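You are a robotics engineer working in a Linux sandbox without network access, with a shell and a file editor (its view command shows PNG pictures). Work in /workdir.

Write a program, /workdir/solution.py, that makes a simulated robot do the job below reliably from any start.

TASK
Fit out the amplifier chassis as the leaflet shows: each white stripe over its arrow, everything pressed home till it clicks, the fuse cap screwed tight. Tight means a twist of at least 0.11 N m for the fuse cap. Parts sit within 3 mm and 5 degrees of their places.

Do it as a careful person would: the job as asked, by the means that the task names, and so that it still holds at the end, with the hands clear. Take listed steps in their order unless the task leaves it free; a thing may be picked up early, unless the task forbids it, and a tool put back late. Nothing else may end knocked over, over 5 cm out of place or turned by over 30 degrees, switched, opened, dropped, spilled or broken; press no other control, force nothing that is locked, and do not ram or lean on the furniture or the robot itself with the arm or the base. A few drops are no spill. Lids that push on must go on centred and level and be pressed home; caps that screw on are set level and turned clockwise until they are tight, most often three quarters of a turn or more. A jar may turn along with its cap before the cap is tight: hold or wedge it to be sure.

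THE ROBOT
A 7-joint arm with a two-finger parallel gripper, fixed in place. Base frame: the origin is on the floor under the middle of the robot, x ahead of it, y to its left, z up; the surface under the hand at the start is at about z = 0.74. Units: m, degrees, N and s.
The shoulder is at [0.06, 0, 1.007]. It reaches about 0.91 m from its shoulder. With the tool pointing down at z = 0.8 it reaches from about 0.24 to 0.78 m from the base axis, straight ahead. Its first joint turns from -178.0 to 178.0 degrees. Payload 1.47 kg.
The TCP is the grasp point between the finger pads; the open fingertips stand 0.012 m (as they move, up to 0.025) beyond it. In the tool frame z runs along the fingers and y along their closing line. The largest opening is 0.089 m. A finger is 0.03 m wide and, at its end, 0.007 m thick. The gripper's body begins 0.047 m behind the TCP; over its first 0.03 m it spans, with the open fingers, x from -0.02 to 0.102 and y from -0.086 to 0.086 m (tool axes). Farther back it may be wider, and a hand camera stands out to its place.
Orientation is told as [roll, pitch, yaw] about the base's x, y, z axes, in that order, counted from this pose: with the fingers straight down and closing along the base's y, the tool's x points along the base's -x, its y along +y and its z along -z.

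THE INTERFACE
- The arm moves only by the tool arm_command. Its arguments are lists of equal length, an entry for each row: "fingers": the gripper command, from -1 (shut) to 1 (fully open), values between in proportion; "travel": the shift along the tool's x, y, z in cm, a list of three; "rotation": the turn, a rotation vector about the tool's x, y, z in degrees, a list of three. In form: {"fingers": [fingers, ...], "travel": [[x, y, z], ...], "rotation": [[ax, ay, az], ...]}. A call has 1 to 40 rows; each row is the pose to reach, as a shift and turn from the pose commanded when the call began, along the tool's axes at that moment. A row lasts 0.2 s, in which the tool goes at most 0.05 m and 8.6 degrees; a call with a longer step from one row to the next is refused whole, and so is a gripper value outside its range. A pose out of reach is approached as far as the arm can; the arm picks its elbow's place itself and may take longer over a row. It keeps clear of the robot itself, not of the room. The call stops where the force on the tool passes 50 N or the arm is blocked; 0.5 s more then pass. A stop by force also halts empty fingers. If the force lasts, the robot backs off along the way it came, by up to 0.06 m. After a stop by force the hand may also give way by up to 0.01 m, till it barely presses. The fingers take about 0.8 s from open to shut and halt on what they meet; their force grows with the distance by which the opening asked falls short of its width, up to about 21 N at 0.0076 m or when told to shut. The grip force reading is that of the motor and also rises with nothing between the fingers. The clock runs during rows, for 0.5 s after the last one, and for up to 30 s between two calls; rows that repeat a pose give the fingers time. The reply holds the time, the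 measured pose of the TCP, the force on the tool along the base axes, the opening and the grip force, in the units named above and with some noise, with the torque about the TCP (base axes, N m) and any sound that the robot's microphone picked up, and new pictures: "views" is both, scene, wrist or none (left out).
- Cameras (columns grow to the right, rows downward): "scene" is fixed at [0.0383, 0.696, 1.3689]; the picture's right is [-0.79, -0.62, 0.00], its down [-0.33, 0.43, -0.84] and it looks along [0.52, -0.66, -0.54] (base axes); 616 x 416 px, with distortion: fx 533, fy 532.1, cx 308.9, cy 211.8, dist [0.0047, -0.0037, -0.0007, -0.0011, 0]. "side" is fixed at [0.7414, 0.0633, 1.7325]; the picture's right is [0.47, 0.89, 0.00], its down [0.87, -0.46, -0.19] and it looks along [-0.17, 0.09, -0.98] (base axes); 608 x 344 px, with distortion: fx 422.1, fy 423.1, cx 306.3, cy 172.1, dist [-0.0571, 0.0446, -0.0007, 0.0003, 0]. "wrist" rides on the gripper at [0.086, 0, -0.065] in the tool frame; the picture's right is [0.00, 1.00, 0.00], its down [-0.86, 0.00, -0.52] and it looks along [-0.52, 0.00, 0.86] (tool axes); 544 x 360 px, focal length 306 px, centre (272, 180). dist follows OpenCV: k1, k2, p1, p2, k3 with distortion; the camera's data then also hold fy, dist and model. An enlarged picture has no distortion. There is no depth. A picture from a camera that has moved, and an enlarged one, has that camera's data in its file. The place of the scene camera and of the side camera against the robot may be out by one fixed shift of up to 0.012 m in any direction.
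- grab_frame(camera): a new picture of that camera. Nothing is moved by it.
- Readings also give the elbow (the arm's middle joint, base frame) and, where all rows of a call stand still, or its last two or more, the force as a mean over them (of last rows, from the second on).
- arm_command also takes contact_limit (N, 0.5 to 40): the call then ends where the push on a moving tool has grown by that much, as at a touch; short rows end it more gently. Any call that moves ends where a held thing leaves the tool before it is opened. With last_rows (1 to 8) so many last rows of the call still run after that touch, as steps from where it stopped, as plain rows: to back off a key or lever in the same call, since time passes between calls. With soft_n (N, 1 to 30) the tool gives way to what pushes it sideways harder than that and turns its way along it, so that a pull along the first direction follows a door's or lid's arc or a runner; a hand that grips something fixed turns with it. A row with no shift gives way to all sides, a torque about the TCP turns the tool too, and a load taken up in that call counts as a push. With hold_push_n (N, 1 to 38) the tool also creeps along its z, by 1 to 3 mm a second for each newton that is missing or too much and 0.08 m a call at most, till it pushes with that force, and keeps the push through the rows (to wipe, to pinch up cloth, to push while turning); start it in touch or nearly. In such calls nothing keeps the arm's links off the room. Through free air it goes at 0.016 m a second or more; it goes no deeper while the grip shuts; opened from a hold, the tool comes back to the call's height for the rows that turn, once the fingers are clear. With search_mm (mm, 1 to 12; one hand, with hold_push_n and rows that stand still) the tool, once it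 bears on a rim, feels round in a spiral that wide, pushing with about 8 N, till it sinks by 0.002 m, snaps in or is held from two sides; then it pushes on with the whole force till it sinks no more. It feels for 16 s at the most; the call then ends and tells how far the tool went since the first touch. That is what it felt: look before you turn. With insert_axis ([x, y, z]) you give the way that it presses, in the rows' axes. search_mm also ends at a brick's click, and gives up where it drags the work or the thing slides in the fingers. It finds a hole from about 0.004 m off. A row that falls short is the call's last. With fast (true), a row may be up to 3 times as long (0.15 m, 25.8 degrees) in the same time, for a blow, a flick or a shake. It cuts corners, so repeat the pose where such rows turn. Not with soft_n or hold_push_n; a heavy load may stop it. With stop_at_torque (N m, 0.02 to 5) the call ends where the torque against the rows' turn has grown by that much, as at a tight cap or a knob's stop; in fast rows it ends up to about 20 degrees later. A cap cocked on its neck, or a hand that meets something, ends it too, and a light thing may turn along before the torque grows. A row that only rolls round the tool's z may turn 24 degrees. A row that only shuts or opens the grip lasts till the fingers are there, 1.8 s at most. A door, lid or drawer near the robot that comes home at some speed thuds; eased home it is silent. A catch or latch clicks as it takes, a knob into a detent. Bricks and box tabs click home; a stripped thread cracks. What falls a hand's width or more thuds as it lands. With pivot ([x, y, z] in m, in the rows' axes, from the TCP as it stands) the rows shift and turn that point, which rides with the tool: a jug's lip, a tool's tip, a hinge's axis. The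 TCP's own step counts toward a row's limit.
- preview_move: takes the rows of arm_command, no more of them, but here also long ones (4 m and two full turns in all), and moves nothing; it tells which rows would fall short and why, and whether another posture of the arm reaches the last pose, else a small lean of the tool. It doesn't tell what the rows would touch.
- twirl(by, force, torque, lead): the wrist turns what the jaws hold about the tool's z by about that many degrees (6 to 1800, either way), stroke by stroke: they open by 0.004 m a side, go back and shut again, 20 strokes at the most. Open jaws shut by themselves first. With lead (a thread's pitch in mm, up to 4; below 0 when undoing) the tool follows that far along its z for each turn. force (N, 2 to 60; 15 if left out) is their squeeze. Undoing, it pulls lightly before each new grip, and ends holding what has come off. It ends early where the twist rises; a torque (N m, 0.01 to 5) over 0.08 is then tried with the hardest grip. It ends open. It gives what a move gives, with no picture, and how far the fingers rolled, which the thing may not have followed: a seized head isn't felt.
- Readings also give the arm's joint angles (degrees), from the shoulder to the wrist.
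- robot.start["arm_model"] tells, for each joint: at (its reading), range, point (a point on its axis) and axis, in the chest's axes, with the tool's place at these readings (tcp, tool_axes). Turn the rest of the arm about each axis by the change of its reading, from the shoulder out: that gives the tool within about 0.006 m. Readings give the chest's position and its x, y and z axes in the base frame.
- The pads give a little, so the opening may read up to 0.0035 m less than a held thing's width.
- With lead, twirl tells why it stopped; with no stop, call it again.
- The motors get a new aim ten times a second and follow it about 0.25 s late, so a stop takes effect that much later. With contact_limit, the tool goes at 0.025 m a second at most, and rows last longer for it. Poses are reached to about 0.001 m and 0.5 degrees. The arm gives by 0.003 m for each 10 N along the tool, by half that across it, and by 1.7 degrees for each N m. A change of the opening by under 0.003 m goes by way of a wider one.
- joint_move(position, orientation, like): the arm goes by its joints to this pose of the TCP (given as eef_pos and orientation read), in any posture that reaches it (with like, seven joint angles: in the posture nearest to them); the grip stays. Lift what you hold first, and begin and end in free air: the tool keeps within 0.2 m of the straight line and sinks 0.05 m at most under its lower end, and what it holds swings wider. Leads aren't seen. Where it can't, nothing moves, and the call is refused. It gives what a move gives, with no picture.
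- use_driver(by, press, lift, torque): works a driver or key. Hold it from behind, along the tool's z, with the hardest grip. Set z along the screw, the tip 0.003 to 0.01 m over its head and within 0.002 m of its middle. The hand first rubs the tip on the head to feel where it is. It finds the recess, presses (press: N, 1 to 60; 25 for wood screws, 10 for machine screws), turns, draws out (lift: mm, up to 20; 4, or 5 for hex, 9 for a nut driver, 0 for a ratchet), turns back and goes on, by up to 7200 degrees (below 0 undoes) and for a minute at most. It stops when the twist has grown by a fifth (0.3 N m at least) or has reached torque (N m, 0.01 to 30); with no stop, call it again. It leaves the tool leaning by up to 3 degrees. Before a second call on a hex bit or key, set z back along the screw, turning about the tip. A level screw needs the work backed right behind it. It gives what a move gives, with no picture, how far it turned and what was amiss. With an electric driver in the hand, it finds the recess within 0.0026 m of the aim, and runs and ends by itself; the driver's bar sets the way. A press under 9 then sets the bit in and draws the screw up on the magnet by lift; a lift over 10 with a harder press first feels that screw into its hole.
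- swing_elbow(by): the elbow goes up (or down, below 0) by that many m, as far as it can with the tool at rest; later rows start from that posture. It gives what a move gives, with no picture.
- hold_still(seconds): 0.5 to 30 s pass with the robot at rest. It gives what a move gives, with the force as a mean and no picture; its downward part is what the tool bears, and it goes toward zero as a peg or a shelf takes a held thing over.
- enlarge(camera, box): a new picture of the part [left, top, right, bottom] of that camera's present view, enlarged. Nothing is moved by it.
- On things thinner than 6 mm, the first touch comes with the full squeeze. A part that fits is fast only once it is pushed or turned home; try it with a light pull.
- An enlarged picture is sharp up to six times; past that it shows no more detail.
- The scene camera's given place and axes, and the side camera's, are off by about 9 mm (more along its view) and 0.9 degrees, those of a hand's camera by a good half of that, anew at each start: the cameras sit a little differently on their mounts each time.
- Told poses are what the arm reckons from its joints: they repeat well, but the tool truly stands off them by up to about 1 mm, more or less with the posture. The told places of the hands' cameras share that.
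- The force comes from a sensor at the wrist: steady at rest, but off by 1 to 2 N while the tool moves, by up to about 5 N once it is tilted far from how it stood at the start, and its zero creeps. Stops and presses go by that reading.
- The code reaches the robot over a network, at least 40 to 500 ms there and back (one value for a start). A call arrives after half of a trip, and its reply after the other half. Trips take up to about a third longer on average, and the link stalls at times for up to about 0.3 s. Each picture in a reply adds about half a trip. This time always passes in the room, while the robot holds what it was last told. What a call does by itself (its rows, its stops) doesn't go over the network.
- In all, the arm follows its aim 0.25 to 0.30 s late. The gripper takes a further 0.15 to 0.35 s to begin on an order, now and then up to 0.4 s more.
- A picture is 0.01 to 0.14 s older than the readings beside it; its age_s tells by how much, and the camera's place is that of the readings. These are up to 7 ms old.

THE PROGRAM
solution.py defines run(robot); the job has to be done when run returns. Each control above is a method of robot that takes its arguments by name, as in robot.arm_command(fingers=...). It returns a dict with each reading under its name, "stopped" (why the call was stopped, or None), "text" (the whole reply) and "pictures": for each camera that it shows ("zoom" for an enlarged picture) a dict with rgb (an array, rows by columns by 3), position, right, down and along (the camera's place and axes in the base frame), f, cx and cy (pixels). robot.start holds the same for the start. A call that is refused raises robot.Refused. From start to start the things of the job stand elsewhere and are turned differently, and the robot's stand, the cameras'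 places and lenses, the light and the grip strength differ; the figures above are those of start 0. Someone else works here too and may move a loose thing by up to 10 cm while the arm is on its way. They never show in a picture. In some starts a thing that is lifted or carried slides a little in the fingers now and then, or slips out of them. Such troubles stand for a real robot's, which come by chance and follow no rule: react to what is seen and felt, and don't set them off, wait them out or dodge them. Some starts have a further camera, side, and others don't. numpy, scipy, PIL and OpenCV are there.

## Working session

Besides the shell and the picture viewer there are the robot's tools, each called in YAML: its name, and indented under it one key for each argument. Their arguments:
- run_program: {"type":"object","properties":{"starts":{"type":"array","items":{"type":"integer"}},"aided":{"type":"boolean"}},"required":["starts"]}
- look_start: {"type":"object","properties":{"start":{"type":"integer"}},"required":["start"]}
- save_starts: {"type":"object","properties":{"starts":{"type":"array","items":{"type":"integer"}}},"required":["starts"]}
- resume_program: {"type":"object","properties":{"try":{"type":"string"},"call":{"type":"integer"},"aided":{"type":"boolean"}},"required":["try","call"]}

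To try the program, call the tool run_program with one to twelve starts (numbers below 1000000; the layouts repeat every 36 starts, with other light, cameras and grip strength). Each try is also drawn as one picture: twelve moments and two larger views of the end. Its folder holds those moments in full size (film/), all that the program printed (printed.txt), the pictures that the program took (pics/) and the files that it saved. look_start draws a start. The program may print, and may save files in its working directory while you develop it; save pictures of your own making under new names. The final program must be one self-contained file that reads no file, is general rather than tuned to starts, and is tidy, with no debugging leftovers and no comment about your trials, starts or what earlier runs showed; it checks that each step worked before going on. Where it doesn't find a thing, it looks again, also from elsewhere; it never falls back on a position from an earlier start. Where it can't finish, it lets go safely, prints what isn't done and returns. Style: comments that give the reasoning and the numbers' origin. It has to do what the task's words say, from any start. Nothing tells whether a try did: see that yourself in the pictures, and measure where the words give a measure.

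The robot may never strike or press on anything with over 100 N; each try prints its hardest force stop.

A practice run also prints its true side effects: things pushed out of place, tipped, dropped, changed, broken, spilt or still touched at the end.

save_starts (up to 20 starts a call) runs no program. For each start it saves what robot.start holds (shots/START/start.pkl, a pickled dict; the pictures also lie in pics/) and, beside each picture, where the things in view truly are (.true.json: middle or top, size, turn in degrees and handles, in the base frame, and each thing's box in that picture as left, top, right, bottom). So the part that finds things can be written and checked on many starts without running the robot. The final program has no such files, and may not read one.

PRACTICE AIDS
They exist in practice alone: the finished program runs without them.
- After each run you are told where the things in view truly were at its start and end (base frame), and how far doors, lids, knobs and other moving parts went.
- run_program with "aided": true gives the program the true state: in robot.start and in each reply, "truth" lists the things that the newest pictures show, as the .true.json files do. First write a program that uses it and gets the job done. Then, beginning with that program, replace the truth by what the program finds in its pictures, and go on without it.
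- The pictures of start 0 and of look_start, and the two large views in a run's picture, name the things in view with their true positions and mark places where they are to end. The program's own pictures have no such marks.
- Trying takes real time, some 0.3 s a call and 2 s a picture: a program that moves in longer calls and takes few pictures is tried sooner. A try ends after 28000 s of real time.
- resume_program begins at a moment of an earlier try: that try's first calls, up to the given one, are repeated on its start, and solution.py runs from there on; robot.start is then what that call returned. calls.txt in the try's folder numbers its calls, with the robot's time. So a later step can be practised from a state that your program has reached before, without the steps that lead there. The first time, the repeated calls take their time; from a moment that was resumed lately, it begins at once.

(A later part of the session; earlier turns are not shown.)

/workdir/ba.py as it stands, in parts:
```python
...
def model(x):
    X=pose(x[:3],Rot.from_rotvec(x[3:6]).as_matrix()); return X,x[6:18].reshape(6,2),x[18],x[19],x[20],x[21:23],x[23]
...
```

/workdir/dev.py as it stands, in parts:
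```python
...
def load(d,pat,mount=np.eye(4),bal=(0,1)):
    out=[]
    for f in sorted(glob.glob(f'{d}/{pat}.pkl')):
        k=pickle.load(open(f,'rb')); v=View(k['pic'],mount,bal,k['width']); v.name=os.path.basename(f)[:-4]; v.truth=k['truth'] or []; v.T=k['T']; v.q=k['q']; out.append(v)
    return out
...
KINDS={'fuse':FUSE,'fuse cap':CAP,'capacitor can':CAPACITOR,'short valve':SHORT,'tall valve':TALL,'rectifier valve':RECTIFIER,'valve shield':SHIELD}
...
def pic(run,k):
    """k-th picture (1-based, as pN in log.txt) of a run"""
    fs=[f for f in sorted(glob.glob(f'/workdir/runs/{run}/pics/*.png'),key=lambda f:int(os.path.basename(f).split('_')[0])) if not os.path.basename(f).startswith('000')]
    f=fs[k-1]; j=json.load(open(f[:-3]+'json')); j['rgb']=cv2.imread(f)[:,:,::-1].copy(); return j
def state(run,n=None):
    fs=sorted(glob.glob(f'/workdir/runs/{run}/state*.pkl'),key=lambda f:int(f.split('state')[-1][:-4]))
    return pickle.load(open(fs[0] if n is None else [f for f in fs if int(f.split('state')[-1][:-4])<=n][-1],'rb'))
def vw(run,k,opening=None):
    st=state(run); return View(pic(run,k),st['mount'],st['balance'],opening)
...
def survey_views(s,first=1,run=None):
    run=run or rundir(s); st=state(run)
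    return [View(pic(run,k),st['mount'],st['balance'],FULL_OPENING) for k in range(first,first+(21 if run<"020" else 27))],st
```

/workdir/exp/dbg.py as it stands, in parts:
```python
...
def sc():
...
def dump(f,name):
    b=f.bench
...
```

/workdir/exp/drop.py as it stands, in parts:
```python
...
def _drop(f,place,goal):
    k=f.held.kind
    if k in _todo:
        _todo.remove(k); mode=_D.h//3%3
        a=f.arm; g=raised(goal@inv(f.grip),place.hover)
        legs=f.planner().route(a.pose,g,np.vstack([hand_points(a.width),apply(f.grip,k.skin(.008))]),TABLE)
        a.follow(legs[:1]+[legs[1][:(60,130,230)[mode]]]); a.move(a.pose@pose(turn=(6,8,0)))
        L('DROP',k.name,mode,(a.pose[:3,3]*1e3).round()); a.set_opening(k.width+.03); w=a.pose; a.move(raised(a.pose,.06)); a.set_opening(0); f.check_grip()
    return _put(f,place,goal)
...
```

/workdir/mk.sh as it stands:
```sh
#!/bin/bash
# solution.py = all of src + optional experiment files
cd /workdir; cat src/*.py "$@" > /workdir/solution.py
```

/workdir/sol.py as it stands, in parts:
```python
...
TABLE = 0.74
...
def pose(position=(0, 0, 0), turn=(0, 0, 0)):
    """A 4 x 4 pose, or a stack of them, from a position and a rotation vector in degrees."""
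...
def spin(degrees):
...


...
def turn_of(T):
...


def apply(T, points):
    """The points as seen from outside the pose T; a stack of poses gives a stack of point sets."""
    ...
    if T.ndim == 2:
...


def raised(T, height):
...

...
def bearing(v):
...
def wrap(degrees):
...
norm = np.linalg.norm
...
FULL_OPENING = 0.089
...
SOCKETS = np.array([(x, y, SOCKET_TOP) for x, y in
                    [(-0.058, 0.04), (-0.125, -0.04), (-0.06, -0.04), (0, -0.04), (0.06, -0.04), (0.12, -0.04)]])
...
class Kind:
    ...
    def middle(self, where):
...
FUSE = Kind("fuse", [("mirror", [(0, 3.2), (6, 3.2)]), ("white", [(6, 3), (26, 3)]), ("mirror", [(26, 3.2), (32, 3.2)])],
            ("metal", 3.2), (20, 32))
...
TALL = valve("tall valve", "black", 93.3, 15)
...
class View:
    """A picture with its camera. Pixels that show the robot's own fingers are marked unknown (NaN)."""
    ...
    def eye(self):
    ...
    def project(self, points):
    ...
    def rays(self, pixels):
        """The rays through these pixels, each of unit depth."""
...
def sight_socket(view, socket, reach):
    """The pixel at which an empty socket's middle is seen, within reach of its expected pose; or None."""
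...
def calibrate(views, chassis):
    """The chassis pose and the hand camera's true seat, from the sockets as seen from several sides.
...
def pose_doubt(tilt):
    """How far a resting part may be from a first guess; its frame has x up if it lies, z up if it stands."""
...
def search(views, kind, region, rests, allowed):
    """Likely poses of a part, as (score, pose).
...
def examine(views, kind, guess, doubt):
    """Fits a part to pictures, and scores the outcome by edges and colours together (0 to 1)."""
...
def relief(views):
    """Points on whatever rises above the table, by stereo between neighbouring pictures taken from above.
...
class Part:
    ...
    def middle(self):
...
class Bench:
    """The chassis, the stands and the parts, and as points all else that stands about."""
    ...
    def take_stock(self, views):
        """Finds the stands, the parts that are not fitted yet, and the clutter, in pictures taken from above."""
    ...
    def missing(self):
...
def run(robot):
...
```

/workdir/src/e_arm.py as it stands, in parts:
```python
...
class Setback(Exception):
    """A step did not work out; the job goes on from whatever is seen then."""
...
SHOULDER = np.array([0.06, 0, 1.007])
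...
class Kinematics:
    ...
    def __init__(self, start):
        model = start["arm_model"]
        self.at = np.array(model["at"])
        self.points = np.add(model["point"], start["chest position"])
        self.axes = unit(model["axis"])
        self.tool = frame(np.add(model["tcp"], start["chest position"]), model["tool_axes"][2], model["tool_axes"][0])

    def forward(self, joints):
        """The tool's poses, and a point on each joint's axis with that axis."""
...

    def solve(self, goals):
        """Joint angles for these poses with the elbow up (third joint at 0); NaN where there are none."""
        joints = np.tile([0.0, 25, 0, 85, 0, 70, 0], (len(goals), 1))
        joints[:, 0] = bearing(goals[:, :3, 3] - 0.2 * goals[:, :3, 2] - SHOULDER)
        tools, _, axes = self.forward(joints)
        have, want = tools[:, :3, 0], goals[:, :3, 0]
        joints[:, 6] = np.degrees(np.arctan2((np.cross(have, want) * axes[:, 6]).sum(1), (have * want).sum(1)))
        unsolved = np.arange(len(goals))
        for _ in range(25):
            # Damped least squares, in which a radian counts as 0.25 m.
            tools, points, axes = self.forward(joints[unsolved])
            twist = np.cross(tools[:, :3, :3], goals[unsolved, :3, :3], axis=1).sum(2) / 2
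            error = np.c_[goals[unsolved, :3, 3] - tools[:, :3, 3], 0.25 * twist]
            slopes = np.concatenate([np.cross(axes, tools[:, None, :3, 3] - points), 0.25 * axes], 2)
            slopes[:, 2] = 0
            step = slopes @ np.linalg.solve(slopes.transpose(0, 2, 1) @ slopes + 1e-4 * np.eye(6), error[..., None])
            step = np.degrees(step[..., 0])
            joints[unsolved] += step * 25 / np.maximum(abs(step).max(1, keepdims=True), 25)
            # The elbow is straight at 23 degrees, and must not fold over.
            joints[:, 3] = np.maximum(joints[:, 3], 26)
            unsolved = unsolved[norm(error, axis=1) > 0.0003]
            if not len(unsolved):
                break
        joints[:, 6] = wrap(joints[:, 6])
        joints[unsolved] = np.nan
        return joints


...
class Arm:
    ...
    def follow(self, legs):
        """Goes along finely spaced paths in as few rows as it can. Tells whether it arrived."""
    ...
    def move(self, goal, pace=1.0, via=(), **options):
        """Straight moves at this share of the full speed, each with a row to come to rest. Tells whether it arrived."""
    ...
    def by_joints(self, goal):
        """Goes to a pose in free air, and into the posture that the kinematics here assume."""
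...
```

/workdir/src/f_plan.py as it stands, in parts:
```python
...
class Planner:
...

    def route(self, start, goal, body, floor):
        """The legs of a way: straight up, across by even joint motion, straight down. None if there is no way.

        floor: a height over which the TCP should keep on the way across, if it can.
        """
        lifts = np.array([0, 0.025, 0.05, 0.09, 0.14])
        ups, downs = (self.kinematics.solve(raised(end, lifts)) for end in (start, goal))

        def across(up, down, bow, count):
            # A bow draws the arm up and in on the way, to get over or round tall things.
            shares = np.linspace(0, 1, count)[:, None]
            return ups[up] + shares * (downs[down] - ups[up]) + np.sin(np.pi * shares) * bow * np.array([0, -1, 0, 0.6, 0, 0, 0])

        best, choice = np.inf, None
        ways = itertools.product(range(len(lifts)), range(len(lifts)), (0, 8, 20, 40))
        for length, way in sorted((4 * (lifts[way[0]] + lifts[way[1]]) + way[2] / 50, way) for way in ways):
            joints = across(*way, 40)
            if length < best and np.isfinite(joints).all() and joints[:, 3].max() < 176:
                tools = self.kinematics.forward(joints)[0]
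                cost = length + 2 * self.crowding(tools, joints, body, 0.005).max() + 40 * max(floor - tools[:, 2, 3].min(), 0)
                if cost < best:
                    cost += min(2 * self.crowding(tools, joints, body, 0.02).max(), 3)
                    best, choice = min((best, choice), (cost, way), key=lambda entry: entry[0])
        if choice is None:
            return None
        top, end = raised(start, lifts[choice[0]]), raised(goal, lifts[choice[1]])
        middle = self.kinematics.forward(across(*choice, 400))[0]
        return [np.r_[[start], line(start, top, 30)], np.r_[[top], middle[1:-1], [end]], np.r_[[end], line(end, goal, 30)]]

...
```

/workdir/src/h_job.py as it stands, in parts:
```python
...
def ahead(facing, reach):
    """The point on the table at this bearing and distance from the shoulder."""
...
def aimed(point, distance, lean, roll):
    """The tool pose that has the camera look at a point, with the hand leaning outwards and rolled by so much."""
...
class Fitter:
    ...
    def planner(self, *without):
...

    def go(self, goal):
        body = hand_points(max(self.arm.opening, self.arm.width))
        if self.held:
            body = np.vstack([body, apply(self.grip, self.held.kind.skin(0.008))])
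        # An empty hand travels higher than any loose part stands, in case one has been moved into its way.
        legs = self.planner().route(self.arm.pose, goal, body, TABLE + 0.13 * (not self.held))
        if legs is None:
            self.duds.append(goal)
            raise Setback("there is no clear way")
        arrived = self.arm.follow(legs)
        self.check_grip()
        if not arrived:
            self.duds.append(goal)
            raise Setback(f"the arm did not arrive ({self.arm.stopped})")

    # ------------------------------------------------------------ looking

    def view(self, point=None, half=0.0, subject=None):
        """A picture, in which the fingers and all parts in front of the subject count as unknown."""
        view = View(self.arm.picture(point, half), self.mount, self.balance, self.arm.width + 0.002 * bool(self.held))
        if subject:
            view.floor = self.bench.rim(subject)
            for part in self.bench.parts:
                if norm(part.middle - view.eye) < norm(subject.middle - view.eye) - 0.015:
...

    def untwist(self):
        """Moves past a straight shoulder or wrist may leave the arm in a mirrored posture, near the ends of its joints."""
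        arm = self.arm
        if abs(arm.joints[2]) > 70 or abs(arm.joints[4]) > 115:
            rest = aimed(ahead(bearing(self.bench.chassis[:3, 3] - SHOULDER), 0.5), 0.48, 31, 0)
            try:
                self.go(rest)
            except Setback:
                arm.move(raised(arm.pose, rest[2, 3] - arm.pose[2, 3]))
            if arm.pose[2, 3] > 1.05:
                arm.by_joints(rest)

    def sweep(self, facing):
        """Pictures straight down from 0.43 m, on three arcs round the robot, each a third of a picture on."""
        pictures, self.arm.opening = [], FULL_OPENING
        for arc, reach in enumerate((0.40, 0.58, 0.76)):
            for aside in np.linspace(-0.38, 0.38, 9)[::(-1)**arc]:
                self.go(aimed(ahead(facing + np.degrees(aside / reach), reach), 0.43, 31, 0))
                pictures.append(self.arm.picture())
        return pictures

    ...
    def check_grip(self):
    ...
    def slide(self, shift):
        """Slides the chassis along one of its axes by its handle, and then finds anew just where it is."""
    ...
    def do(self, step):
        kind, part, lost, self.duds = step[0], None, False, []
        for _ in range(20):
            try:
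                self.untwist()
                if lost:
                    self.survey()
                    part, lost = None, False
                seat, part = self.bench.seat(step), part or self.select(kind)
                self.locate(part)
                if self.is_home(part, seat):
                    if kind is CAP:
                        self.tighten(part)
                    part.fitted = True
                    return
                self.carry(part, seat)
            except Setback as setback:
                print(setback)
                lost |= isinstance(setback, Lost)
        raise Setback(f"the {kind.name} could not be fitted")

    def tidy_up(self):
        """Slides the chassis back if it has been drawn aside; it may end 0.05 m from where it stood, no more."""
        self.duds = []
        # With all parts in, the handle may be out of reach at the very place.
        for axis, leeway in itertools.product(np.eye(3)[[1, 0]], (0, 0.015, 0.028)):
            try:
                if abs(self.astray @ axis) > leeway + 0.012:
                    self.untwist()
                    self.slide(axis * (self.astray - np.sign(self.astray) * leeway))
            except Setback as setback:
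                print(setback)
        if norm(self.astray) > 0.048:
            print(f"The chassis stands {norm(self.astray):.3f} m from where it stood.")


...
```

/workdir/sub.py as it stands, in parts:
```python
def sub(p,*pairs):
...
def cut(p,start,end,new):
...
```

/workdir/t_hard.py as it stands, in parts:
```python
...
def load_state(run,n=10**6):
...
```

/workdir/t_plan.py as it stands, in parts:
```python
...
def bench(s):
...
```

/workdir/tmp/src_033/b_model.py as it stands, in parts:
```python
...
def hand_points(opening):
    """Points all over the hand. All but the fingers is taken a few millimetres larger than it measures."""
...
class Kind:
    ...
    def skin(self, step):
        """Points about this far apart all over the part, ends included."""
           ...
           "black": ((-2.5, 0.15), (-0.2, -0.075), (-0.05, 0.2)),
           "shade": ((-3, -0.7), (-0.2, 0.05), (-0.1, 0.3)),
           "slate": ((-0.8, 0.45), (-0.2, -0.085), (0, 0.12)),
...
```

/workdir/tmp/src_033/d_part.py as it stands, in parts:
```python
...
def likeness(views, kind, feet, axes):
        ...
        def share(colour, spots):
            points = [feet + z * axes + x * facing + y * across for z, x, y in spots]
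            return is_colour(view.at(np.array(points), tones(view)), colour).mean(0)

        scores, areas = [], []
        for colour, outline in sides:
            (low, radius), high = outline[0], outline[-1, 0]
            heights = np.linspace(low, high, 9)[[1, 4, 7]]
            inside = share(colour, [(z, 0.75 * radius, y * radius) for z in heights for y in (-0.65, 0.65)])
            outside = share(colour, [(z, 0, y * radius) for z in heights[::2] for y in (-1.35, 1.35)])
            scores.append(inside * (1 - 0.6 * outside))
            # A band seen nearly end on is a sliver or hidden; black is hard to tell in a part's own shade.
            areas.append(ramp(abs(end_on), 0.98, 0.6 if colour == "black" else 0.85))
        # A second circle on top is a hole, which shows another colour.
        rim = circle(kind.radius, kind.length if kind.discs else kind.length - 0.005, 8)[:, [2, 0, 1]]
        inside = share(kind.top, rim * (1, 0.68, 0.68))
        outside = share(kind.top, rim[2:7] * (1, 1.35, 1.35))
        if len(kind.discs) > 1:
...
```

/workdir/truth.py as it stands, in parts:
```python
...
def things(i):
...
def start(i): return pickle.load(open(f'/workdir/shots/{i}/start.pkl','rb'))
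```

```bash
cd /workdir && ./px <<'E'
from dev import *
import re
np.set_printoptions(precision=1,suppress=True)
for d in sorted(glob.glob('runs/03[235]*')):
    r=os.path.basename(d); st=state(r)
    E=np.array([[float(x) for x in re.search(r'err\[([^\]]*)\]',l)[1].split()] for l in open(d+'/log.txt') if ' locate ' in l and 'err[' in l])
    E=E[norm(E,axis=1)<10]
    S=np.array([[float(x) for x in re.search(r'sight \[([^\]]*)\]',l)[1].split()] for l in open(d+'/log.txt') if ' sight ' in l])
    print(r[-3:],st['mount'][:3,3]*1e3,turn_of(st['mount']),'err',np.median(E,0),'sd',E.std(0),'sight %.1f'%norm(S,axis=1).mean())
E
```

```text
768 [-0.6  1.4  3.8] [-0.2  0.5  0. ] err [ 0.2  2.  -0.2] sd [0.5 0.5 0.4] sight 0.5
769 [ 2.3 -1.9 -2. ] [-0.3 -0.  -0.1] err [-0.1 -0.5 -0.5] sd [0.3 0.4 0.8] sight 0.3
770 [ 2.7  6.7 -7. ] [-0.3  0.2  0.2] err [ 0.9  0.5 -0.5] sd [0.4 0.4 1. ] sight 0.6
771 [-0.6  0.9  8.1] [-0.3 -0.5 -0.3] err [-0.3 -1.  -0.4] sd [0.4 0.4 0.8] sight 0.5
772 [-0.1 -1.4  2.6] [-0.4  0.4  0.2] err [-0.4 -0.3 -0.4] sd [0.3 0.2 0.8] sight 0.4
773 [ 1.9  5.  -1.8] [-0.2 -0.3  0.1] err [ 0.4 -0.3 -0.4] sd [0.4 0.3 0.7] sight 0.4
774 [ 2.7 -0.9  8.7] [-0.3 -0.2  0.2] err [ 0.9 -0.3 -0.4] sd [0.4 0.3 1. ] sight 0.8
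779 [4.  2.5 1.8] [-0.7  0.  -0. ] err [-0.1 -0.1 -0.4] sd [0.5 0.3 0.7] sight 0.5
781 [ 1.7  2.6 -6.9] [-0.2  0.3 -0.1] err [0.1 0.3 0.9] sd [0.4 0.3 1.3] sight 1.6
782 [ 5.9  1.7 -2.9] [-0.4 -0.  -0.6] err [ 1.1 -1.  -0.5] sd [0.4 0.3 0.8] sight 0.5
785 [4.3 3.5 4.5] [ 0.7 -0.4 -0.5] err [-0.4  0.7 -0.4] sd [0.6 0.4 0.8] sight 0.6
787 [-3.4  1.4  4.7] [-0.1 -0.9 -0.4] err [-0.9  0.2  0.2] sd [0.2 0.1 0.2] sight 0.3
809 [1.4 2.4 4.7] [ 0.  -0.5  0.2] err [-0.5  1.  -0.3] sd [0.5 0.4 0.7] sight 0.5
810 [-1.   5.1 -0.1] [-0.3 -0.  -0.6] err [ 0.8  0.  -0.4] sd [0.4 0.4 0.5] sight 0.5
811 [-3.  -2.9  1.9] [-0.  -0.2 -0.1] err [-0.3  0.7 -0.4] sd [0.5 0.4 0.8] sight 0.4
812 [ -4.2  -7.1 -13.3] [ 0.6 -0.3  0.2] err [-0.1  0.8 -0.4] sd [0.4 0.3 0.7] sight 0.3
816 [ 2.5 -0.7 10.9] [-0.2 -0.5 -0.1] err [ 0.8  0.6 -0.2] sd [0.4 0.3 0.6] sight 0.3
817 [ 2.5 -0.3  2.4] [-0.3  0.4 -0. ] err [-0.2  0.8 -0.4] sd [0.3 0.4 0.9] sight 0.3
819 [ -5.    3.6 -12.3] [ 0.1 -0.2 -0.6] err [ 0.8 -1.  -0.2] sd [0.5 0.4 0.7] sight 0.6
820 [ 4.2  1.5 -3.1] [0.1 0.5 0.2] err [ 0.7  0.8 -0.4] sd [0.3 0.4 1.1] sight 0.5
822 [ 2.6 -4.7 -1.4] [ 0.3 -0.2  0.1] err [-0.1 -0.6 -0.4] sd [0.3 0.3 0.9] sight 0.5
823 [0.8 2.  8.9] [-0.4 -0.3 -0. ] err [ 0.9  0.3 -0.4] sd [0.4 0.4 0.9] sight 0.3
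853 [ 6.4 -2.5 14.5] [-0.3 -0.2 -0.1] err [ 0.6 -0.9 -0.3] sd [0.5 0.4 0.8] sight 0.5
859 [-1.7  2.9  9. ] [ 0.   0.5 -0.3] err [ 0.1  0.9 -0.1] sd [0.5 0.5 0.8] sight 0.4
864 [-1.2 -1.1 -3.4] [0.3 0.  0. ] err [-1.1  1.6 -0.2] sd [0.5 0.6 0.7] sight 0.8
865 [-1.6  4.9 -3. ] [-0.2 -0.2 -0.2] err [-0.2  0.6 -0.3] sd [0.4 0.3 0.5] sight 0.4
866 [-0.1  1.8  4.6] [-0.3 -0.1  0.3] err [-0.8 -0.2 -0.5] sd [0.6 0.4 0.7] sight 0.6
867 [ 0.6  3.2 13.7] [-0.3 -0.   0.5] err [1.7 2.  0. ] sd [0.8 0.7 0.6] sight 1.6
868 [ 1.  -2.4 -8.6] [-0.2 -0.   0. ] err [ 1.6 -0.1 -0.1] sd [0.4 0.6 0.8] sight 0.5
869 [ 6.5 -1.2  2.7] [-0.3 -0.6 -0.2] err [-0.9  0.5 -0.5] sd [0.4 0.4 0.6] sight 0.2
870 [ 3.1  0.2 -5.5] [-0.6  0.4 -0.3] err [ 0.7 -0.2 -0.4] sd [0.4 0.4 0.8] sight 0.6
871 [ 2.6  1.1 -6. ] [0.6 0.  0.2] err [ 0.  -1.1  0. ] sd [0.2 0.2 1. ] sight 0.3
872 [-2.   0.  -8.3] [-0.2  0.5 -0. ] err [-1.4 -0.6 -0.5] sd [0.5 0.3 0.9] sight 0.6
873 [-0.  -0.2 16.6] [-0.1 -0.3  0.4] err [-1.  -0.3 -0.2] sd [0.3 0.4 0.5] sight 0.4
874 [-0.6 -0.8 -3.3] [ 0.3  0.4 -0. ] err [-0.6  0.6 -0.4] sd [0.4 0.4 0.8] sight 0.2
875 [-2.4 -1.2  8. ] [0.8 0.7 0. ] err [-0.6 -0.7 -0.2] sd [0.4 0.3 0.4] sight 0.4
```

```bash
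cd /workdir && grep " sight" runs/035_start867/log.txt | tr -s ' ' | paste -sd'|'; ./px <<'E'
from dev import *
np.set_printoptions(precision=1,suppress=True)
for r in ('035_start867','035_start868'):
    st=state(r); V=[View(pic(r,k),opening=FULL_OPENING) for k in range(1,31)]
    ch,X,n=calibrate(V,st['chassis']); print(r,n,X[:3,3]*1e3,turn_of(X),ch[:2,3]*1e3,bearing(ch[:3,0]))
    for i,v in enumerate(V):
        out=[]
        for s in SOCKETS:
            p=sight_socket(v,ch@pose(s),.004)
            if p is not None:
                ray=v.rays(p); w=apply(ch,s); out.append((v.eye+ray*(w[2]-v.eye[2])/ray[2]-w)[:2]*1e3)
        if out: print(' ',i,len(out),np.mean(out,0),np.std(out,0))
E
```

```text
 78 170 p34 sight [-0.6 -0.4 0. ] | 105 238 p40 sight [-2.5 0.7 0. ] | 149 407 p47 sight [0. 0. 0.] | 168 448 p51 sight [-1.6 -1.9 -0. ] 0.94| 188 500 p56 sight [-1.9 -0.3 0. ] | 209 550 p62 sight [-1.8 -0.3 0. ] | 234 614 p68 sight [-0.3 -0.3 0. ] | 256 668 p74 sight [-1.4 -1.5 0. ] | 283 734 p81 sight [-0. 0. 0.] 0.07| 365 910 p115 sight [3.2 0.6 0. ] 0.94| 386 967 p119 sight [-1.7 -0.3 0. ] | 525 1253 p183 sight [0. 0. 0.] | 549 1315 p189 sight [3.2 0.4 0. ] 0.94| 567 1360 p193 sight [-1.5 0.2 0. ] 
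035_start867 28 [ 0.6  3.2 13.7] [-0.3 -0.   0.5] [611.  306.6] -43.45486986691089
  2 2 [0.9 0. ] [0.1 0. ]
  3 3 [0.1 0.2] [0.1 0. ]
  4 2 [0.1 0.7] [0.1 0. ]
  5 5 [-0.1  0.6] [0.2 0.1]
  6 3 [-0.7  0.9] [0.1 0. ]
  7 1 [-1.1  1.3] [0. 0.]
  9 1 [-0.4 -0. ] [0. 0.]
  10 4 [-0.3  0.1] [0.2 0.1]
  11 5 [0.  0.1] [0.2 0.1]
  12 6 [-0.1  0.1] [0.1 0.1]
  13 6 [ 0.  -0.1] [0.1 0.1]
  14 6 [ 0.3 -0.2] [0.1 0.2]
  15 6 [ 0.5 -0.3] [0.2 0.2]
  16 3 [ 0.7 -0.6] [0.1 0. ]
  17 1 [ 1.  -0.6] [0. 0.]
  20 2 [-0.2 -0.2] [0.1 0. ]
  21 3 [-0.2 -0.4] [0.1 0.1]
  22 4 [-0.5 -0.4] [0.1 0.1]
  23 3 [-0.6 -0.1] [0.  0.1]
  24 3 [-0.6 -0. ] [0.1 0.2]
  27 5 [-1.4  2.1] [0.3 0.4]
  28 6 [-0.3 -0.4] [0.1 0.1]
  29 6 [ 1.4 -0.5] [0.3 0.4]
035_start868 74 [ 1.  -2.4 -8.6] [-0.2 -0.   0. ] [661.6 215.8] 46.75130371992749
  1 1 [ 0.1 -0.2] [0. 0.]
  2 4 [-0.2 -0. ] [0.4 0.1]
  3 2 [0.  0.2] [0.  0.1]
  4 2 [-0.   0.2] [0. 0.]
  5 3 [-0.1  0.1] [0.  0.1]
  6 1 [-0.2  0.3] [0. 0.]
  10 1 [-0.3  0.2] [0. 0.]
  11 6 [-0.  0.] [0.1 0. ]
  12 5 [-0.  0.] [0.  0.1]
  13 6 [0.1 0.2] [0.1 0.1]
  14 6 [0.2 0.1] [0.1 0.1]
  15 6 [ 0.2 -0.2] [0.2 0.1]
  16 3 [ 0.1 -0.3] [0.  0.1]
  17 1 [ 0.1 -0.1] [0. 0.]
  19 1 [-0.2  0.2] [0. 0.]
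  20 3 [-0.1 -0.1] [0.1 0.3]
  21 5 [-0.  -0.1] [0.1 0.1]
  22 5 [ 0.  -0.1] [0.1 0.1]
  23 3 [-0.  -0.1] [0.1 0. ]
  24 1 [-0.   0.1] [0. 0.]
  25 2 [-0.2  0. ] [0. 0.]
  27 6 [-0.1  0.2] [0.1 0.2]
  28 5 [-0.1  0.1] [0.1 0.1]
  29 6 [ 0.2 -0.3] [0.2 0.1]
```

```bash
cd /workdir && for r in 035_start867 035_start868 032_start781; do python - <<E
import json,glob
f=sorted(glob.glob('runs/$r/pics/0*_wrist.json'))[3]; j=json.load(open(f)); print({k:v for k,v in j.items() if k not in('truth',)})
E
done; ./px <<'E'
from dev import *
np.set_printoptions(precision=2,suppress=True)
for r in ('035_start867','032_start781','035_start868','035_start864'):
    st=state(r); V=[View(pic(r,k),st['mount'],opening=FULL_OPENING) for k in range(1,31)]; ch=st['chassis']
    seen=[(v,s,sight_socket(v,ch@pose(s),.005)) for v in V for s in SOCKETS]; seen=[e for e in seen if e[2] is not None]
    f0=[v.focal for v in V]
    def mis(x,use):
        x=x*use
        for v,f in zip(V,f0): v.pose=v.told@pose(x[3:6]/1000,x[6:9]); v.focal=f*(1+x[9]/100)
        m=ch@pose((*x[:2]/1000,x[10]/1000),(x[11],x[12],x[2]))
        return np.r_[np.ravel([(v.project(apply(m,s))-p)/v.focal*norm(v.eye-m[:3,3]) for v,s,p in seen])*1000,x[3:6]*.02,x[6:9]*.1,x[9:]*.01]
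    for use in ([0,0,0,0],[1,0,0,0],[0,1,0,0],[0,0,1,1],[1,1,1,1]):
        u=np.r_[np.ones(9),use]; fit=least_squares(mis,np.r_[0,0,0,st['mount'][:3,3]*1e3,turn_of(st['mount']),0,0,0,0],args=(u,))
        print(r[-3:],use,'rms %.2f'%np.sqrt(np.mean(fit.fun[:-10]**2)),fit.x*u)
E
```

```text
{'position': [0.4606, 0.0131, 1.1702], 'right': [0.0319, -0.9994, -0.0057], 'down': [-0.9995, -0.0319, 0.0005], 'along': [-0.0006, 0.0056, -1.0], 'f': 306.5, 'cx': 272.0, 'cy': 180.0, 'age_s': 0.021}
{'position': [0.4589, -0.0489, 1.1693], 'right': [-0.1289, -0.9916, -0.0011], 'down': [-0.9916, 0.1289, 0.0044], 'along': [-0.0042, 0.0016, -1.0], 'f': 306.5, 'cx': 272.0, 'cy': 180.0, 'age_s': 0.108}
{'position': [0.4609, -0.0097, 1.1702], 'right': [-0.0217, -0.9997, -0.0051], 'down': [-0.9998, 0.0216, 0.0034], 'along': [-0.0033, 0.0052, -1.0], 'f': 306.5, 'cx': 272.0, 'cy': 180.0, 'age_s': 0.031}
867 [0, 0, 0, 0] rms 0.73 [-0.22  0.41  0.02  0.03  3.48 13.52 -0.23 -0.    0.46  0.    0.    0.    0.  ]
867 [1, 0, 0, 0] rms 0.68 [ -0.37   0.11   0.02   0.07   3.59 -16.95  -0.24  -0.01   0.46   8.9    0.     0.     0.  ]
867 [0, 1, 0, 0] rms 0.40 [-1.   -1.49  0.07 -0.3   5.91  7.82 -0.18  0.02  0.44 -0.    6.5   0.    0.  ]
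867 [0, 0, 1, 1] rms 0.73 [-0.23 -0.07  0.01  0.01  3.58 13.35 -0.22  0.    0.46  0.   -0.   -0.35 -0.01]
867 [1, 1, 1, 1] rms 0.39 [-0.89 -1.14  0.06 -0.27  5.9   8.61 -0.19  0.02  0.44 -0.24  6.73  0.29 -0.09]
781 [0, 0, 0, 0] rms 0.37 [-0.02  0.09  0.01  1.96  2.27 -6.88 -0.24  0.31 -0.16  0.    0.    0.    0.  ]
781 [1, 0, 0, 0] rms 0.37 [-0.02  0.04  0.02  2.    2.32 -1.44 -0.23  0.3  -0.16 -1.5   0.    0.    0.  ]
781 [0, 1, 0, 0] rms 0.33 [-0.27 -0.51  0.    1.93  1.56 -5.3  -0.25  0.31 -0.16 -0.   -1.87  0.    0.  ]
781 [0, 0, 1, 1] rms 0.36 [-0.02  0.52  0.02  1.98  2.14 -6.69 -0.25  0.31 -0.16  0.    0.    0.39 -0.03]
781 [1, 1, 1, 1] rms 0.33 [ -0.32  -0.22  -0.     1.88   1.33 -12.98  -0.27   0.32  -0.16   2.17  -2.     0.25  -0.  ]
868 [0, 0, 0, 0] rms 0.23 [ 0.    0.   -0.    0.97 -2.38 -8.62 -0.24 -0.05  0.04  0.    0.    0.    0.  ]
868 [1, 0, 0, 0] rms 0.23 [ 0.01 -0.   -0.    0.97 -2.38 -8.23 -0.24 -0.05  0.04 -0.11  0.    0.    0.  ]
868 [0, 1, 0, 0] rms 0.20 [-0.39  0.2  -0.01  1.01 -1.81 -9.73 -0.22 -0.05  0.05 -0.    1.3   0.    0.  ]
868 [0, 0, 1, 1] rms 0.22 [ 0.1  -0.04  0.    0.97 -2.36 -8.62 -0.23 -0.05  0.04  0.   -0.   -0.03 -0.08]
868 [1, 1, 1, 1] rms 0.19 [-0.28  0.19 -0.01  1.   -1.8  -7.7  -0.22 -0.05  0.05 -0.56  1.31  0.01 -0.08]
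864 [0, 0, 0, 0] rms 0.23 [ 0.06 -0.05  0.   -1.19 -0.99 -3.37  0.35  0.06  0.02  0.    0.    0.    0.  ]
864 [1, 0, 0, 0] rms 0.22 [ 0.08 -0.11  0.   -1.23 -0.93 -8.8   0.34  0.06  0.02  1.51  0.    0.    0.  ]
864 [0, 1, 0, 0] rms 0.23 [ 0.07 -0.09  0.   -1.2  -0.95 -3.48  0.35  0.06  0.02  0.    0.14  0.    0.  ]
864 [0, 0, 1, 1] rms 0.22 [-0.05 -0.15  0.01 -1.18 -0.95 -3.41  0.35  0.05  0.02 -0.   -0.   -0.08  0.1 ]
864 [1, 1, 1, 1] rms 0.21 [-0.05 -0.15  0.01 -1.22 -0.94 -9.13  0.35  0.06  0.02  1.63 -0.17 -0.07  0.1 ]
```

```bash
cd /workdir && sed -n 50,68p runs/035_start867/calls.txt | paste -sd' '; ./px <<'E'
from dev import *
np.set_printoptions(precision=2,suppress=True)
for r in ('035_start867','032_start781','035_start868'):
    st=state(r); P=[pic(r,k) for k in range(1,31)]; V=[View(p,st['mount'],opening=FULL_OPENING) for p in P]; ch=st['chassis']
    print(r,'ages',[p.get('age_s') for p in P[27:]])
    seen=[(i,s,sight_socket(v,ch@pose(s),.005)) for i,v in enumerate(V) for s in SOCKETS]; seen=[e for e in seen if e[2] is not None]
    for name,sel in (('survey',lambda i:i<27),('arc2',lambda i:9<=i<18),('rolled',lambda i:i>=27)):
        def mis(x,all=False):
            for v in V: v.pose=v.told@pose(x[3:6]/1000,x[6:9])
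            m=ch@pose((*x[:2]/1000,0),(0,0,x[2]))
            return np.r_[np.ravel([(V[i].project(apply(m,s))-p)/V[i].focal*norm(V[i].eye-m[:3,3]) for i,s,p in seen if all or sel(i)])*1000,x[3:6]*.02,x[6:9]*.1]
        fit=least_squares(mis,np.r_[0,0,0,st['mount'][:3,3]*1e3,turn_of(st['mount'])])
        e=mis(fit.x,True)[:-6].reshape(-1,2); I=np.array([s[0] for s in seen])
        print('  ',name,'rms %.2f'%np.sqrt(np.mean(fit.fun[:-6]**2)),fit.x,'| 27-29',*[e[I==k].mean(0) for k in (27,28,29)])
E
```

```text
50 70.1 s grab_frame 51 72.4 s arm_command 52 72.6 s grab_frame 53 74.9 s arm_command 54 75.1 s grab_frame 55 77.5 s arm_command 56 77.7 s grab_frame 57 80.0 s arm_command 58 80.2 s grab_frame 59 82.5 s arm_command 60 82.7 s grab_frame 61 106.4 s arm_command 62 106.6 s enlarge 63 110.9 s arm_command 64 111.1 s enlarge 65 115.4 s arm_command 66 115.6 s enlarge 67 148.6 s arm_command 68 148.8 s enlarge
035_start867 ages [0.023, 0.029, 0.026]
   survey rms 0.25 [ 0.46 -2.59 -0.05  2.03  6.09 14.58 -0.23 -0.08  0.54] | 27-29 [ 1.32 -5.92] [-0.19 -0.56] [-5.63 -2.13]
   arc2 rms 0.15 [ 5.06 -3.93 -0.49  6.11  5.49 14.51 -0.32 -0.06  0.97] | 27-29 [ -3.62 -10.53] [ 0.48 -0.64] [-10.24   3.25]
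   rolled rms 0.22 [-0.38  0.83  0.17  0.91  3.06 14.09 -0.12 -0.19  0.31] | 27-29 [-0.06 -0.26] [-0.14  0.27] [ 0.2  -0.06]
032_start781 ages [0.052, 0.039, 0.025]
   survey rms 0.29 [ 0.55 -1.11  0.09  0.91  1.5  -7.23 -0.23  0.32 -0.23] | 27-29 [0.11 2.69] [-0.28  0.17] [ 1.73 -0.39]
   arc2 rms 0.16 [ 1.04 -1.11  0.13  0.77  2.39 -7.   -0.13  0.31 -0.26] | 27-29 [0.64 2.94] [-0.54  0.13] [ 1.84 -1.  ]
   rolled rms 0.20 [-0.25  0.19 -0.28  1.56  3.15 -7.14 -0.14  0.35  0.08] | 27-29 [-0.08  0.24] [ 0.25 -0.11] [-0.23 -0.15]
035_start868 ages [0.119, 0.104, 0.092]
   survey rms 0.20 [-0.68  0.01 -0.02  1.41 -1.71 -8.38 -0.23 -0.07  0.07] | 27-29 [ 0.19 -1.23] [ 0.08 -0.07] [-1.13 -0.62]
   arc2 rms 0.14 [ 0.64  3.42  0.29 -1.84 -1.65 -8.22 -0.28 -0.07 -0.27] | 27-29 [4.63 2.31] [-0.31 -0.11] [ 2.28 -4.41]
   rolled rms 0.11 [ 0.06  0.03  0.54 -1.38 -1.49 -8.29 -0.07  0.3  -0.46] | 27-29 [-0.1  0. ] [0.13 0.13] [-0.01 -0.12]
```

```bash
cd /workdir && ./px <<'E'
from sub import *
cut('e_arm.py','    def solve(self, goals):','        unsolved = np.arange(len(goals))','''    def solve(self, goals, near=None):
        """Joint angles for these poses, close to a given posture or else with the elbow up; NaN where there are none."""
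        joints = np.tile([0.0, 25, 0, 85, 0, 70, 0] if near is None else near, (len(goals), 1))
        if near is None:
            joints[:, 0] = bearing(goals[:, :3, 3] - 0.2 * goals[:, :3, 2] - SHOULDER)
            tools, _, axes = self.forward(joints)
            have, want = tools[:, :3, 0], goals[:, :3, 0]
            joints[:, 6] = np.degrees(np.arctan2((np.cross(have, want) * axes[:, 6]).sum(1), (have * want).sum(1)))
''')
sub('e_arm.py','# Damped least squares, in which a radian counts as 0.25 m.','# Damped least squares, in which a radian counts as 0.25 m. The third joint stays as it is.',
'''        joints[:, 6] = wrap(joints[:, 6])
        joints[unsolved] = np.nan
''','''        if near is None:
            joints[:, 6] = wrap(joints[:, 6])
        else:
            # Next to a straight wrist, a small move may whirl the joints on both sides of it round.
            joints[abs(joints - near)[:, [4, 6]].max(1) > 50] = np.nan
        joints[unsolved] = np.nan
''',
'''        self.at = np.array(model["at"])
''','''        self.at, self.limits = np.array(model["at"]), np.transpose(model["range"])
''')
sub('f_plan.py','def route(self, start, goal, body, floor):','def route(self, start, posture, goal, body, floor):',
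'''        floor: a height over which the TCP should keep on the way across, if it can.
''','''        posture: the joint angles at the start. floor: a height over which the TCP should keep on the way across.
''',
'''        ups, downs = (self.kinematics.solve(raised(end, lifts)) for end in (start, goal))
''','''        ups = self.kinematics.solve(raised(start, lifts), posture)
        downs = self.kinematics.solve(raised(goal, lifts), self.kinematics.solve(goal[None])[0])
        low, high = self.kinematics.limits
''',
'if length < best and np.isfinite(joints).all() and joints[:, 3].max() < 176:','if length < best and ((low < joints) & (joints < high))[2:].all():')
cut('h_job.py','    def go(self, goal):','    # ------------------------------------------------------------ looking','''    def travel(self, goal):
        """Goes to a pose by the clearest way. Tells whether it arrived."""
        arm = self.arm
        body = hand_points(max(arm.opening, arm.width))
        if self.held:
            body = np.vstack([body, apply(self.grip, self.held.kind.skin(0.008))])
        # An empty hand travels higher than any loose part stands, in case one has been moved into its way.
        legs = self.planner().route(arm.pose, arm.joints, goal, body, TABLE + 0.13 * (not self.held))
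        arrived = legs is not None and arm.follow(legs)
        self.check_grip()
        return arrived

    def go(self, goal):
        arm = self.arm
        # Moves past a straight shoulder or wrist may leave the arm in a mirrored posture, near the ends of its joints.
        if abs(arm.joints[2]) > 70 or abs(arm.joints[4]) > 115:
            rest = aimed(ahead(bearing(self.bench.chassis[:3, 3] - SHOULDER), 0.5), 0.48, 31, 0)
            if not self.travel(rest):
                arm.move(arm.pose @ spin(-arm.joints[6] / 2))
                arm.move(raised(arm.pose, rest[2, 3] - arm.pose[2, 3]))
            if arm.pose[2, 3] > 1.05:
                arm.by_joints(rest)
        if not self.travel(goal):
            self.duds.append(goal)
            raise Setback(f"the arm did not arrive ({arm.stopped or 'no way'})")

''')
cut('h_job.py','    def untwist(self):','    def sweep','')
sub('h_job.py','''                self.untwist()
                if lost:''','''                if lost:''','''                    self.untwist()
                    self.slide(axis''','''                    self.slide(axis''')
sub('b_model.py','''           "shade":''','''           "sheen": ((-1.5, 0), (-0.1, 0.04), (0.2, 0.85)),  # black that mirrors the wood of a stand
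           "shade":''')
sub('d_part.py','''            inside = share(colour, [(z, 0.75 * radius, y * radius) for z in heights for y in (-0.65, 0.65)])
''','''            spots = [(z, 0.75 * radius, y * radius) for z in heights for y in (-0.65, 0.65)]
            inside = np.maximum(share(colour, spots), share("sheen", spots) * (axes[:, 2] > 0.9) if colour == "black" else 0)
''')
sub('exp/drop.py','route(a.pose,g,','route(a.pose,a.joints,g,')
E
cat t_map.py | head -20; cat t_bench.py | head -40
```

```text
from t_plan import *
def tmap(b,centre,half=0.17,scale=2,extra=None):
    t=b.terrain(); H=t.layers[...,0]
    g=lattice(half,half,0.002/scale)[::-1,::-1].transpose(1,0,2)+np.r_[centre[:2],0]   # x up, y left
    h=H[t.cells(g)]-TABLE
    im=cv2.applyColorMap(np.clip(h/0.12*255,0,255).astype(np.uint8),cv2.COLORMAP_TURBO)
    def px(p): return (int((centre[1]-p[1]+half)/0.002*scale),int((centre[0]-p[0]+half)/0.002*scale))
    for p in b.parts:
        cv2.putText(im,p.kind.name[:4],px(p.middle),0,.4,(255,255,255),1); cv2.circle(im,px(p.pose[:3,3]),2,(255,255,255),-1)
    cv2.arrowedLine(im,(30,30),tuple((30-25*unit((SHOULDER-centre)[:2])[::-1]).astype(int).tolist()),(255,255,255),1)
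    if extra is not None:
        for q in extra: cv2.circle(im,px(q),0,(255,255,255),-1)
    return im
from dev import *
ALL={s:d for s,d in RUNS.items() if s<36}; ALL.update(RUNS2)
def views(s):
    if s in (0,1,2,3,5,7):
        run='018_start%d'%s; st=state(run)
        return [View(pic(run,k),st['mount'],st['balance'],FULL_OPENING) for k in range(1,22)],st['chassis'],truth.things(s)
    return prep(ALL[s])
def one(s):
    V,ch,T=views(s); t0=time.time(); f='tmp/relf%d.pkl'%s
    if not os.path.exists(f): pickle.dump(relief(V),open(f,'wb'))
    P=pickle.load(open(f,'rb'))
    sol.relief=lambda v:P
    b=Bench(); b.chassis=ch; b.take_stock(V); out='%d'%s
    name={v:k for k,v in KINDS.items()}
    for p in b.parts:
        G=[t for t in T if t['name']==name[p.kind] and 'centre' in t]
        if not G: out+=' ?'+p.kind.name; continue
        g=min(G,key=lambda g:norm(p.middle-g['centre'])); e=norm(p.middle-g['centre'])*1e3; dt=tilt_of(p.pose)-g.get('tilt',0)
        if e>4 or abs(dt)>5: out+=' %s %.0f/%.0f'%(p.kind.name[:6],e,dt)
    pickle.dump((ch,[(k is FUSE_STAND,w) for k,w in b.stands],[(name[p.kind],p.pose) for p in b.parts],b.clutter,b.clearings,T),open('tmp/bench%d.pkl'%s,'wb'))
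    return out+' miss %s st%d clear %d %.0fs'%([k.name for k in b.missing()],len(b.stands),len(b.clearings),time.time()-t0)
if __name__=='__main__':
    cv2.setNumThreads(1)
    from multiprocessing import Pool
    with Pool(2) as p:
        for o in p.imap(one,[int(a) for a in sys.argv[1:]] or sorted(ALL)): print(o,flush=True)
```

```bash
cd /workdir && ./px <<'E'
from sub import *
sub('e_arm.py','''            joints[abs(joints - near)[:, [4, 6]].max(1) > 50] = np.nan
''','''            whirled = abs(joints - near)[:, [4, 6]].max(1) > 50
            joints[whirled | (abs(joints - joints.clip(*self.limits)).max(1) > 3)] = np.nan
''')
sub('f_plan.py','        low, high = self.kinematics.limits\n','','if length < best and ((low < joints) & (joints < high))[2:].all():','if length < best and np.isfinite(joints).all() and joints[:, 3].max() < 176:')
E
./px <<'E'
from t_hard import *
np.set_printoptions(precision=0,suppress=True)
f=load_state('035_start871',128); K=f.arm.kinematics
rest=aimed(ahead(bearing(f.bench.chassis[:3,3]-SHOULDER),.5),.48,31,0)
for q in ([60,7,0,148,27,-17,72],[50.6, 61.0, 1.0, 30.9, 152.6, -69.3, 117.8],[114.2, 85.6, -97.7, 107.9, 88.4, 52.2, 175.0],[34.4, 5.6, 0.0, 86.3, 176.4, -58.6, 174.2]):
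    q=np.array(q,float); T=K.forward(q[None])[0][0]; print(T[:3,3]*1e3); print(K.solve(raised(T,np.array([0,.025,.05,.09,.14])),q))
    legs=f.planner().route(T,q,rest,hand_points(.089),TABLE+.13); print(None if legs is None else [l[-1][:3,3]*1e3 for l in legs])
print(f.planner().route(T,q,raised(rest,3),hand_points(.089),TABLE+.13))
r='035_start867'
V=[vw(r,k,FULL_OPENING) for k in (82,83,84)]
for v in V: v.floor=.758
print('%.2f'%examine(V,TALL,pose((.435,.498,.7445)),pose_doubt(0))[0])
E
python t_bench.py 2>&1 | cut -c1-120 | paste -sd'|'
```

```text
[372. 409. 875.]
[[ 60.   7.   0. 148.  27. -17.  72.]
 [ 65.   4.   0. 143.  60. -13.  42.]
 [ nan  nan  nan  nan  nan  nan  nan]
 [ nan  nan  nan  nan  nan  nan  nan]
 [ 52. -14.   0. 142. -13.  11. 104.]]
[array([372., 409., 875.]), array([ 450.,  245., 1120.]), array([ 450.,  245., 1120.])]
[550. 420. 938.]
[[ 51.  61.   1.  31. 153. -69. 118.]
 [ nan  nan  nan  nan  nan  nan  nan]
 [ nan  nan  nan  nan  nan  nan  nan]
 [ nan  nan  nan  nan  nan  nan  nan]
 [ nan  nan  nan  nan  nan  nan  nan]]
[array([550., 420., 938.]), array([ 450.,  245., 1120.]), array([ 450.,  245., 1120.])]
[542. 433. 956.]
[[114.  86. -98. 108.  88.  52. 175.]
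 [114.  80. -98. 107.  83.  51. 176.]
 [115.  75. -98. 106.  77.  49. 177.]
 [ nan  nan  nan  nan  nan  nan  nan]
 [ nan  nan  nan  nan  nan  nan  nan]]
[array([ 542.,  433., 1006.]), array([ 450.,  245., 1170.]), array([ 450.,  245., 1120.])]
[ 466.  259. 1108.]
[[ 34.   6.   0.  86. 176. -59. 174.]
 [ 34.   7.   0.  81. 177. -63. 174.]
 [ 34.   9.   0.  74. 177. -68. 173.]
 [ 34.  13.   0.  61. 177. -77. 173.]
 [ nan  nan  nan  nan  nan  nan  nan]]
[array([ 466.,  259., 1108.]), array([ 450.,  245., 1120.]), array([ 450.,  245., 1120.])]
None
0.53
0 miss [] st2 clear 3105 20s|1 miss [] st2 clear 2766 19s|2 short  3/6 miss [] st2 clear 2224 46s|3 miss [] st2 clear 1333 19s|4 miss [] st2 clear 2241 19s|5 shield 4/1 fuse c 4/2 miss [] st2 clear 2697 19s|6 miss [] st2 clear 581 14s|7 ?fuse miss [] st2 clear 1296 20s|8 miss [] st2 clear 1367 10s|9 miss [] st2 clear 2470 16s|10 capaci 1/5 miss [] st2 clear 1603 18s|11 miss [] st2 clear 1994 20s|12 fuse c 227/90 tall v 16/11 rectif 7/1 miss [] st2 clear 1927 41s|13 capaci 1/6 tall v 570/1 short  108/2 miss [] st2 clear 11 34s|14 capaci 20/1 short  19/7 fuse c 573/90 short  17/2 miss [] st2 clear 1678 36s|15 fuse c 436/37 short  204/91 miss [] st2 clear 1238 23s|16 capaci 5/3 miss [] st2 clear 2049 19s|17 capaci 2/-6 shield 6/0 miss [] st2 clear 2248 28s|18 tall v 4/-2 fuse c 216/91 miss [] st2 clear 326 33s|19 tall v 174/-85 short  17/3 fuse c 619/94 miss ['short valve'] st2 clear 1841 24s|20 shield 4/1 miss [] st2 clear 2157 26s|21 shield 5/2 miss [] st2 clear 1693 26s|22 capaci 8/-4 miss [] st2 clear 1661 31s|23 fuse c 2/6 miss [] st2 clear 1074 22s|24 miss [] st2 clear 2312 27s|25 fuse c 5/5 miss [] st2 clear 1759 22s|26 tall v 146/-88 miss [] st2 clear 1085 37s|27 shield 6/1 fuse c 25/96 miss [] st2 clear 1772 22s|28 rectif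 6/-3 fuse c 253/90 miss [] st2 clear 1450 25s|29 miss [] st2 clear 1981 18s|30 miss [] st2 clear 540 18s|31 fuse c 1/179 miss [] st2 clear 1038 24s|32 fuse c 3/6 miss [] st2 clear 1351 15s|35 miss [] st2 clear 2977 17s
```

```bash
cd /workdir && cat truth.py | head -30; cat > t_surv.py <<'E'
from dev import *
def one(run):
    s=int(run.split('start')[1]); V,st=survey_views(s,run=run); t0=time.time()
    f='tmp/rel_%s.pkl'%run
    if not os.path.exists(f): pickle.dump(relief(V),open(f,'wb'))
    P=pickle.load(open(f,'rb')); sol.relief=lambda v:P
    T=truth.things(s%36); sc={}
    ad=Bench.adopt
    def adopt(b,found,least):
        ad(b,found,least); sc.setdefault('f',list(found)); sc['n']=sc.get('n',0)+1
    b=Bench(); b.adopt=lambda *a:adopt(b,*a); b.chassis=st['chassis']; b.take_stock(V); out='%d'%s
    name={v:k for k,v in KINDS.items()}; low=1; ph=0
    for p in b.parts:
        G=[t for t in T if t['name']==name[p.kind] and 'centre' in t]
        if not G: continue
        g=min(G,key=lambda g:norm(p.middle-g['centre'])); e=norm(p.middle-g['centre'])*1e3
        if e>8: out+=' BAD %s %.0f'%(p.kind.name,e)
    for k in KINDS.values():
        if k is FUSE: continue
        G=[np.array(t['centre']) for t in T if t['name']==name[k] and 'centre' in t]
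        for g in G:
            v=max([x for x,kk,w in sc['f'] if kk is k and norm(k.middle(w)-g)<.008],default=0)
            if v<low: low,lk=v,k.name
        A=[np.array(t['centre']) for t in T if 'centre' in t]
        v=max([x for x,kk,w in sc['f'] if kk is k and all(norm(k.middle(w)-g)>.035 for g in A)],default=0)
        if v>ph: ph,pk=v,k.name
    return out+' low %.2f %s ph %.2f %s'%(low,lk,ph,pk if ph else '')+(' MISS %s'%[k.name for k in b.missing()] if b.missing() else '')
if __name__=='__main__':
    cv2.setNumThreads(1)
    from multiprocessing import Pool
    runs=[os.path.basename(d) for a in sys.argv[1:] for d in sorted(glob.glob('runs/%s_*'%a))]
    with Pool(2) as p:
        for o in p.imap(one,runs): print(o,flush=True)
E
timeout 570 python t_surv.py 033 035 2>&1 | paste -sd'|'
```

```text
import json,pickle,os
def things(i):
    T={}
    for c in ['scene','wrist','side']:
        f=f'/workdir/shots/{i}/pics/000_{c}.true.json'
        if not os.path.exists(f): continue
        for x in json.load(open(f))['things']:
            T[(x['name'],tuple(x.get('centre',x.get('top',[0,0,0]))))]=x
    return [T[k] for k in sorted(T)]
def start(i): return pickle.load(open(f'/workdir/shots/{i}/start.pkl','rb'))
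809 low 0.40 tall valve ph 0.21 tall valve|810 low 0.54 tall valve ph 0.22 tall valve|811 low 0.62 fuse cap ph 0.26 tall valve|812 low 0.50 tall valve ph 0.27 tall valve|816 low 0.62 tall valve ph 0.22 tall valve|817 low 0.58 tall valve ph 0.25 tall valve|819 low 0.00 shield ph 0.19 fuse cap|820 low 0.56 tall valve ph 0.30 capacitor|822 low 0.51 tall valve ph 0.22 fuse cap|823 low 0.49 tall valve ph 0.29 capacitor|853 low 0.57 tall valve ph 0.27 tall valve|859 low 0.65 tall valve ph 0.28 capacitor|864 low 0.54 capacitor ph 0.24 tall valve|865 low 0.56 tall valve ph 0.26 tall valve|866 low 0.64 tall valve ph 0.20 fuse cap|867 low 0.57 fuse cap ph 0.23 tall valve|868 low 0.47 tall valve ph 0.21 fuse cap|869 low 0.49 tall valve ph 0.27 fuse cap|870 low 0.55 rectifier ph 0.26 tall valve|871 low 0.59 fuse cap ph 0.22 tall valve|872 low 0.58 fuse cap ph 0.26 fuse cap|873 low 0.67 fuse cap ph 0.26 fuse cap|874 low 0.62 tall valve ph 0.28 fuse cap|875 low 0.60 tall valve ph 0.23 tall valve
```

```bash
cd /workdir && ./mk.sh exp/dbg.py; python -c "import ast;ast.parse(open('solution.py').read())"
```

```text
(no output)
```

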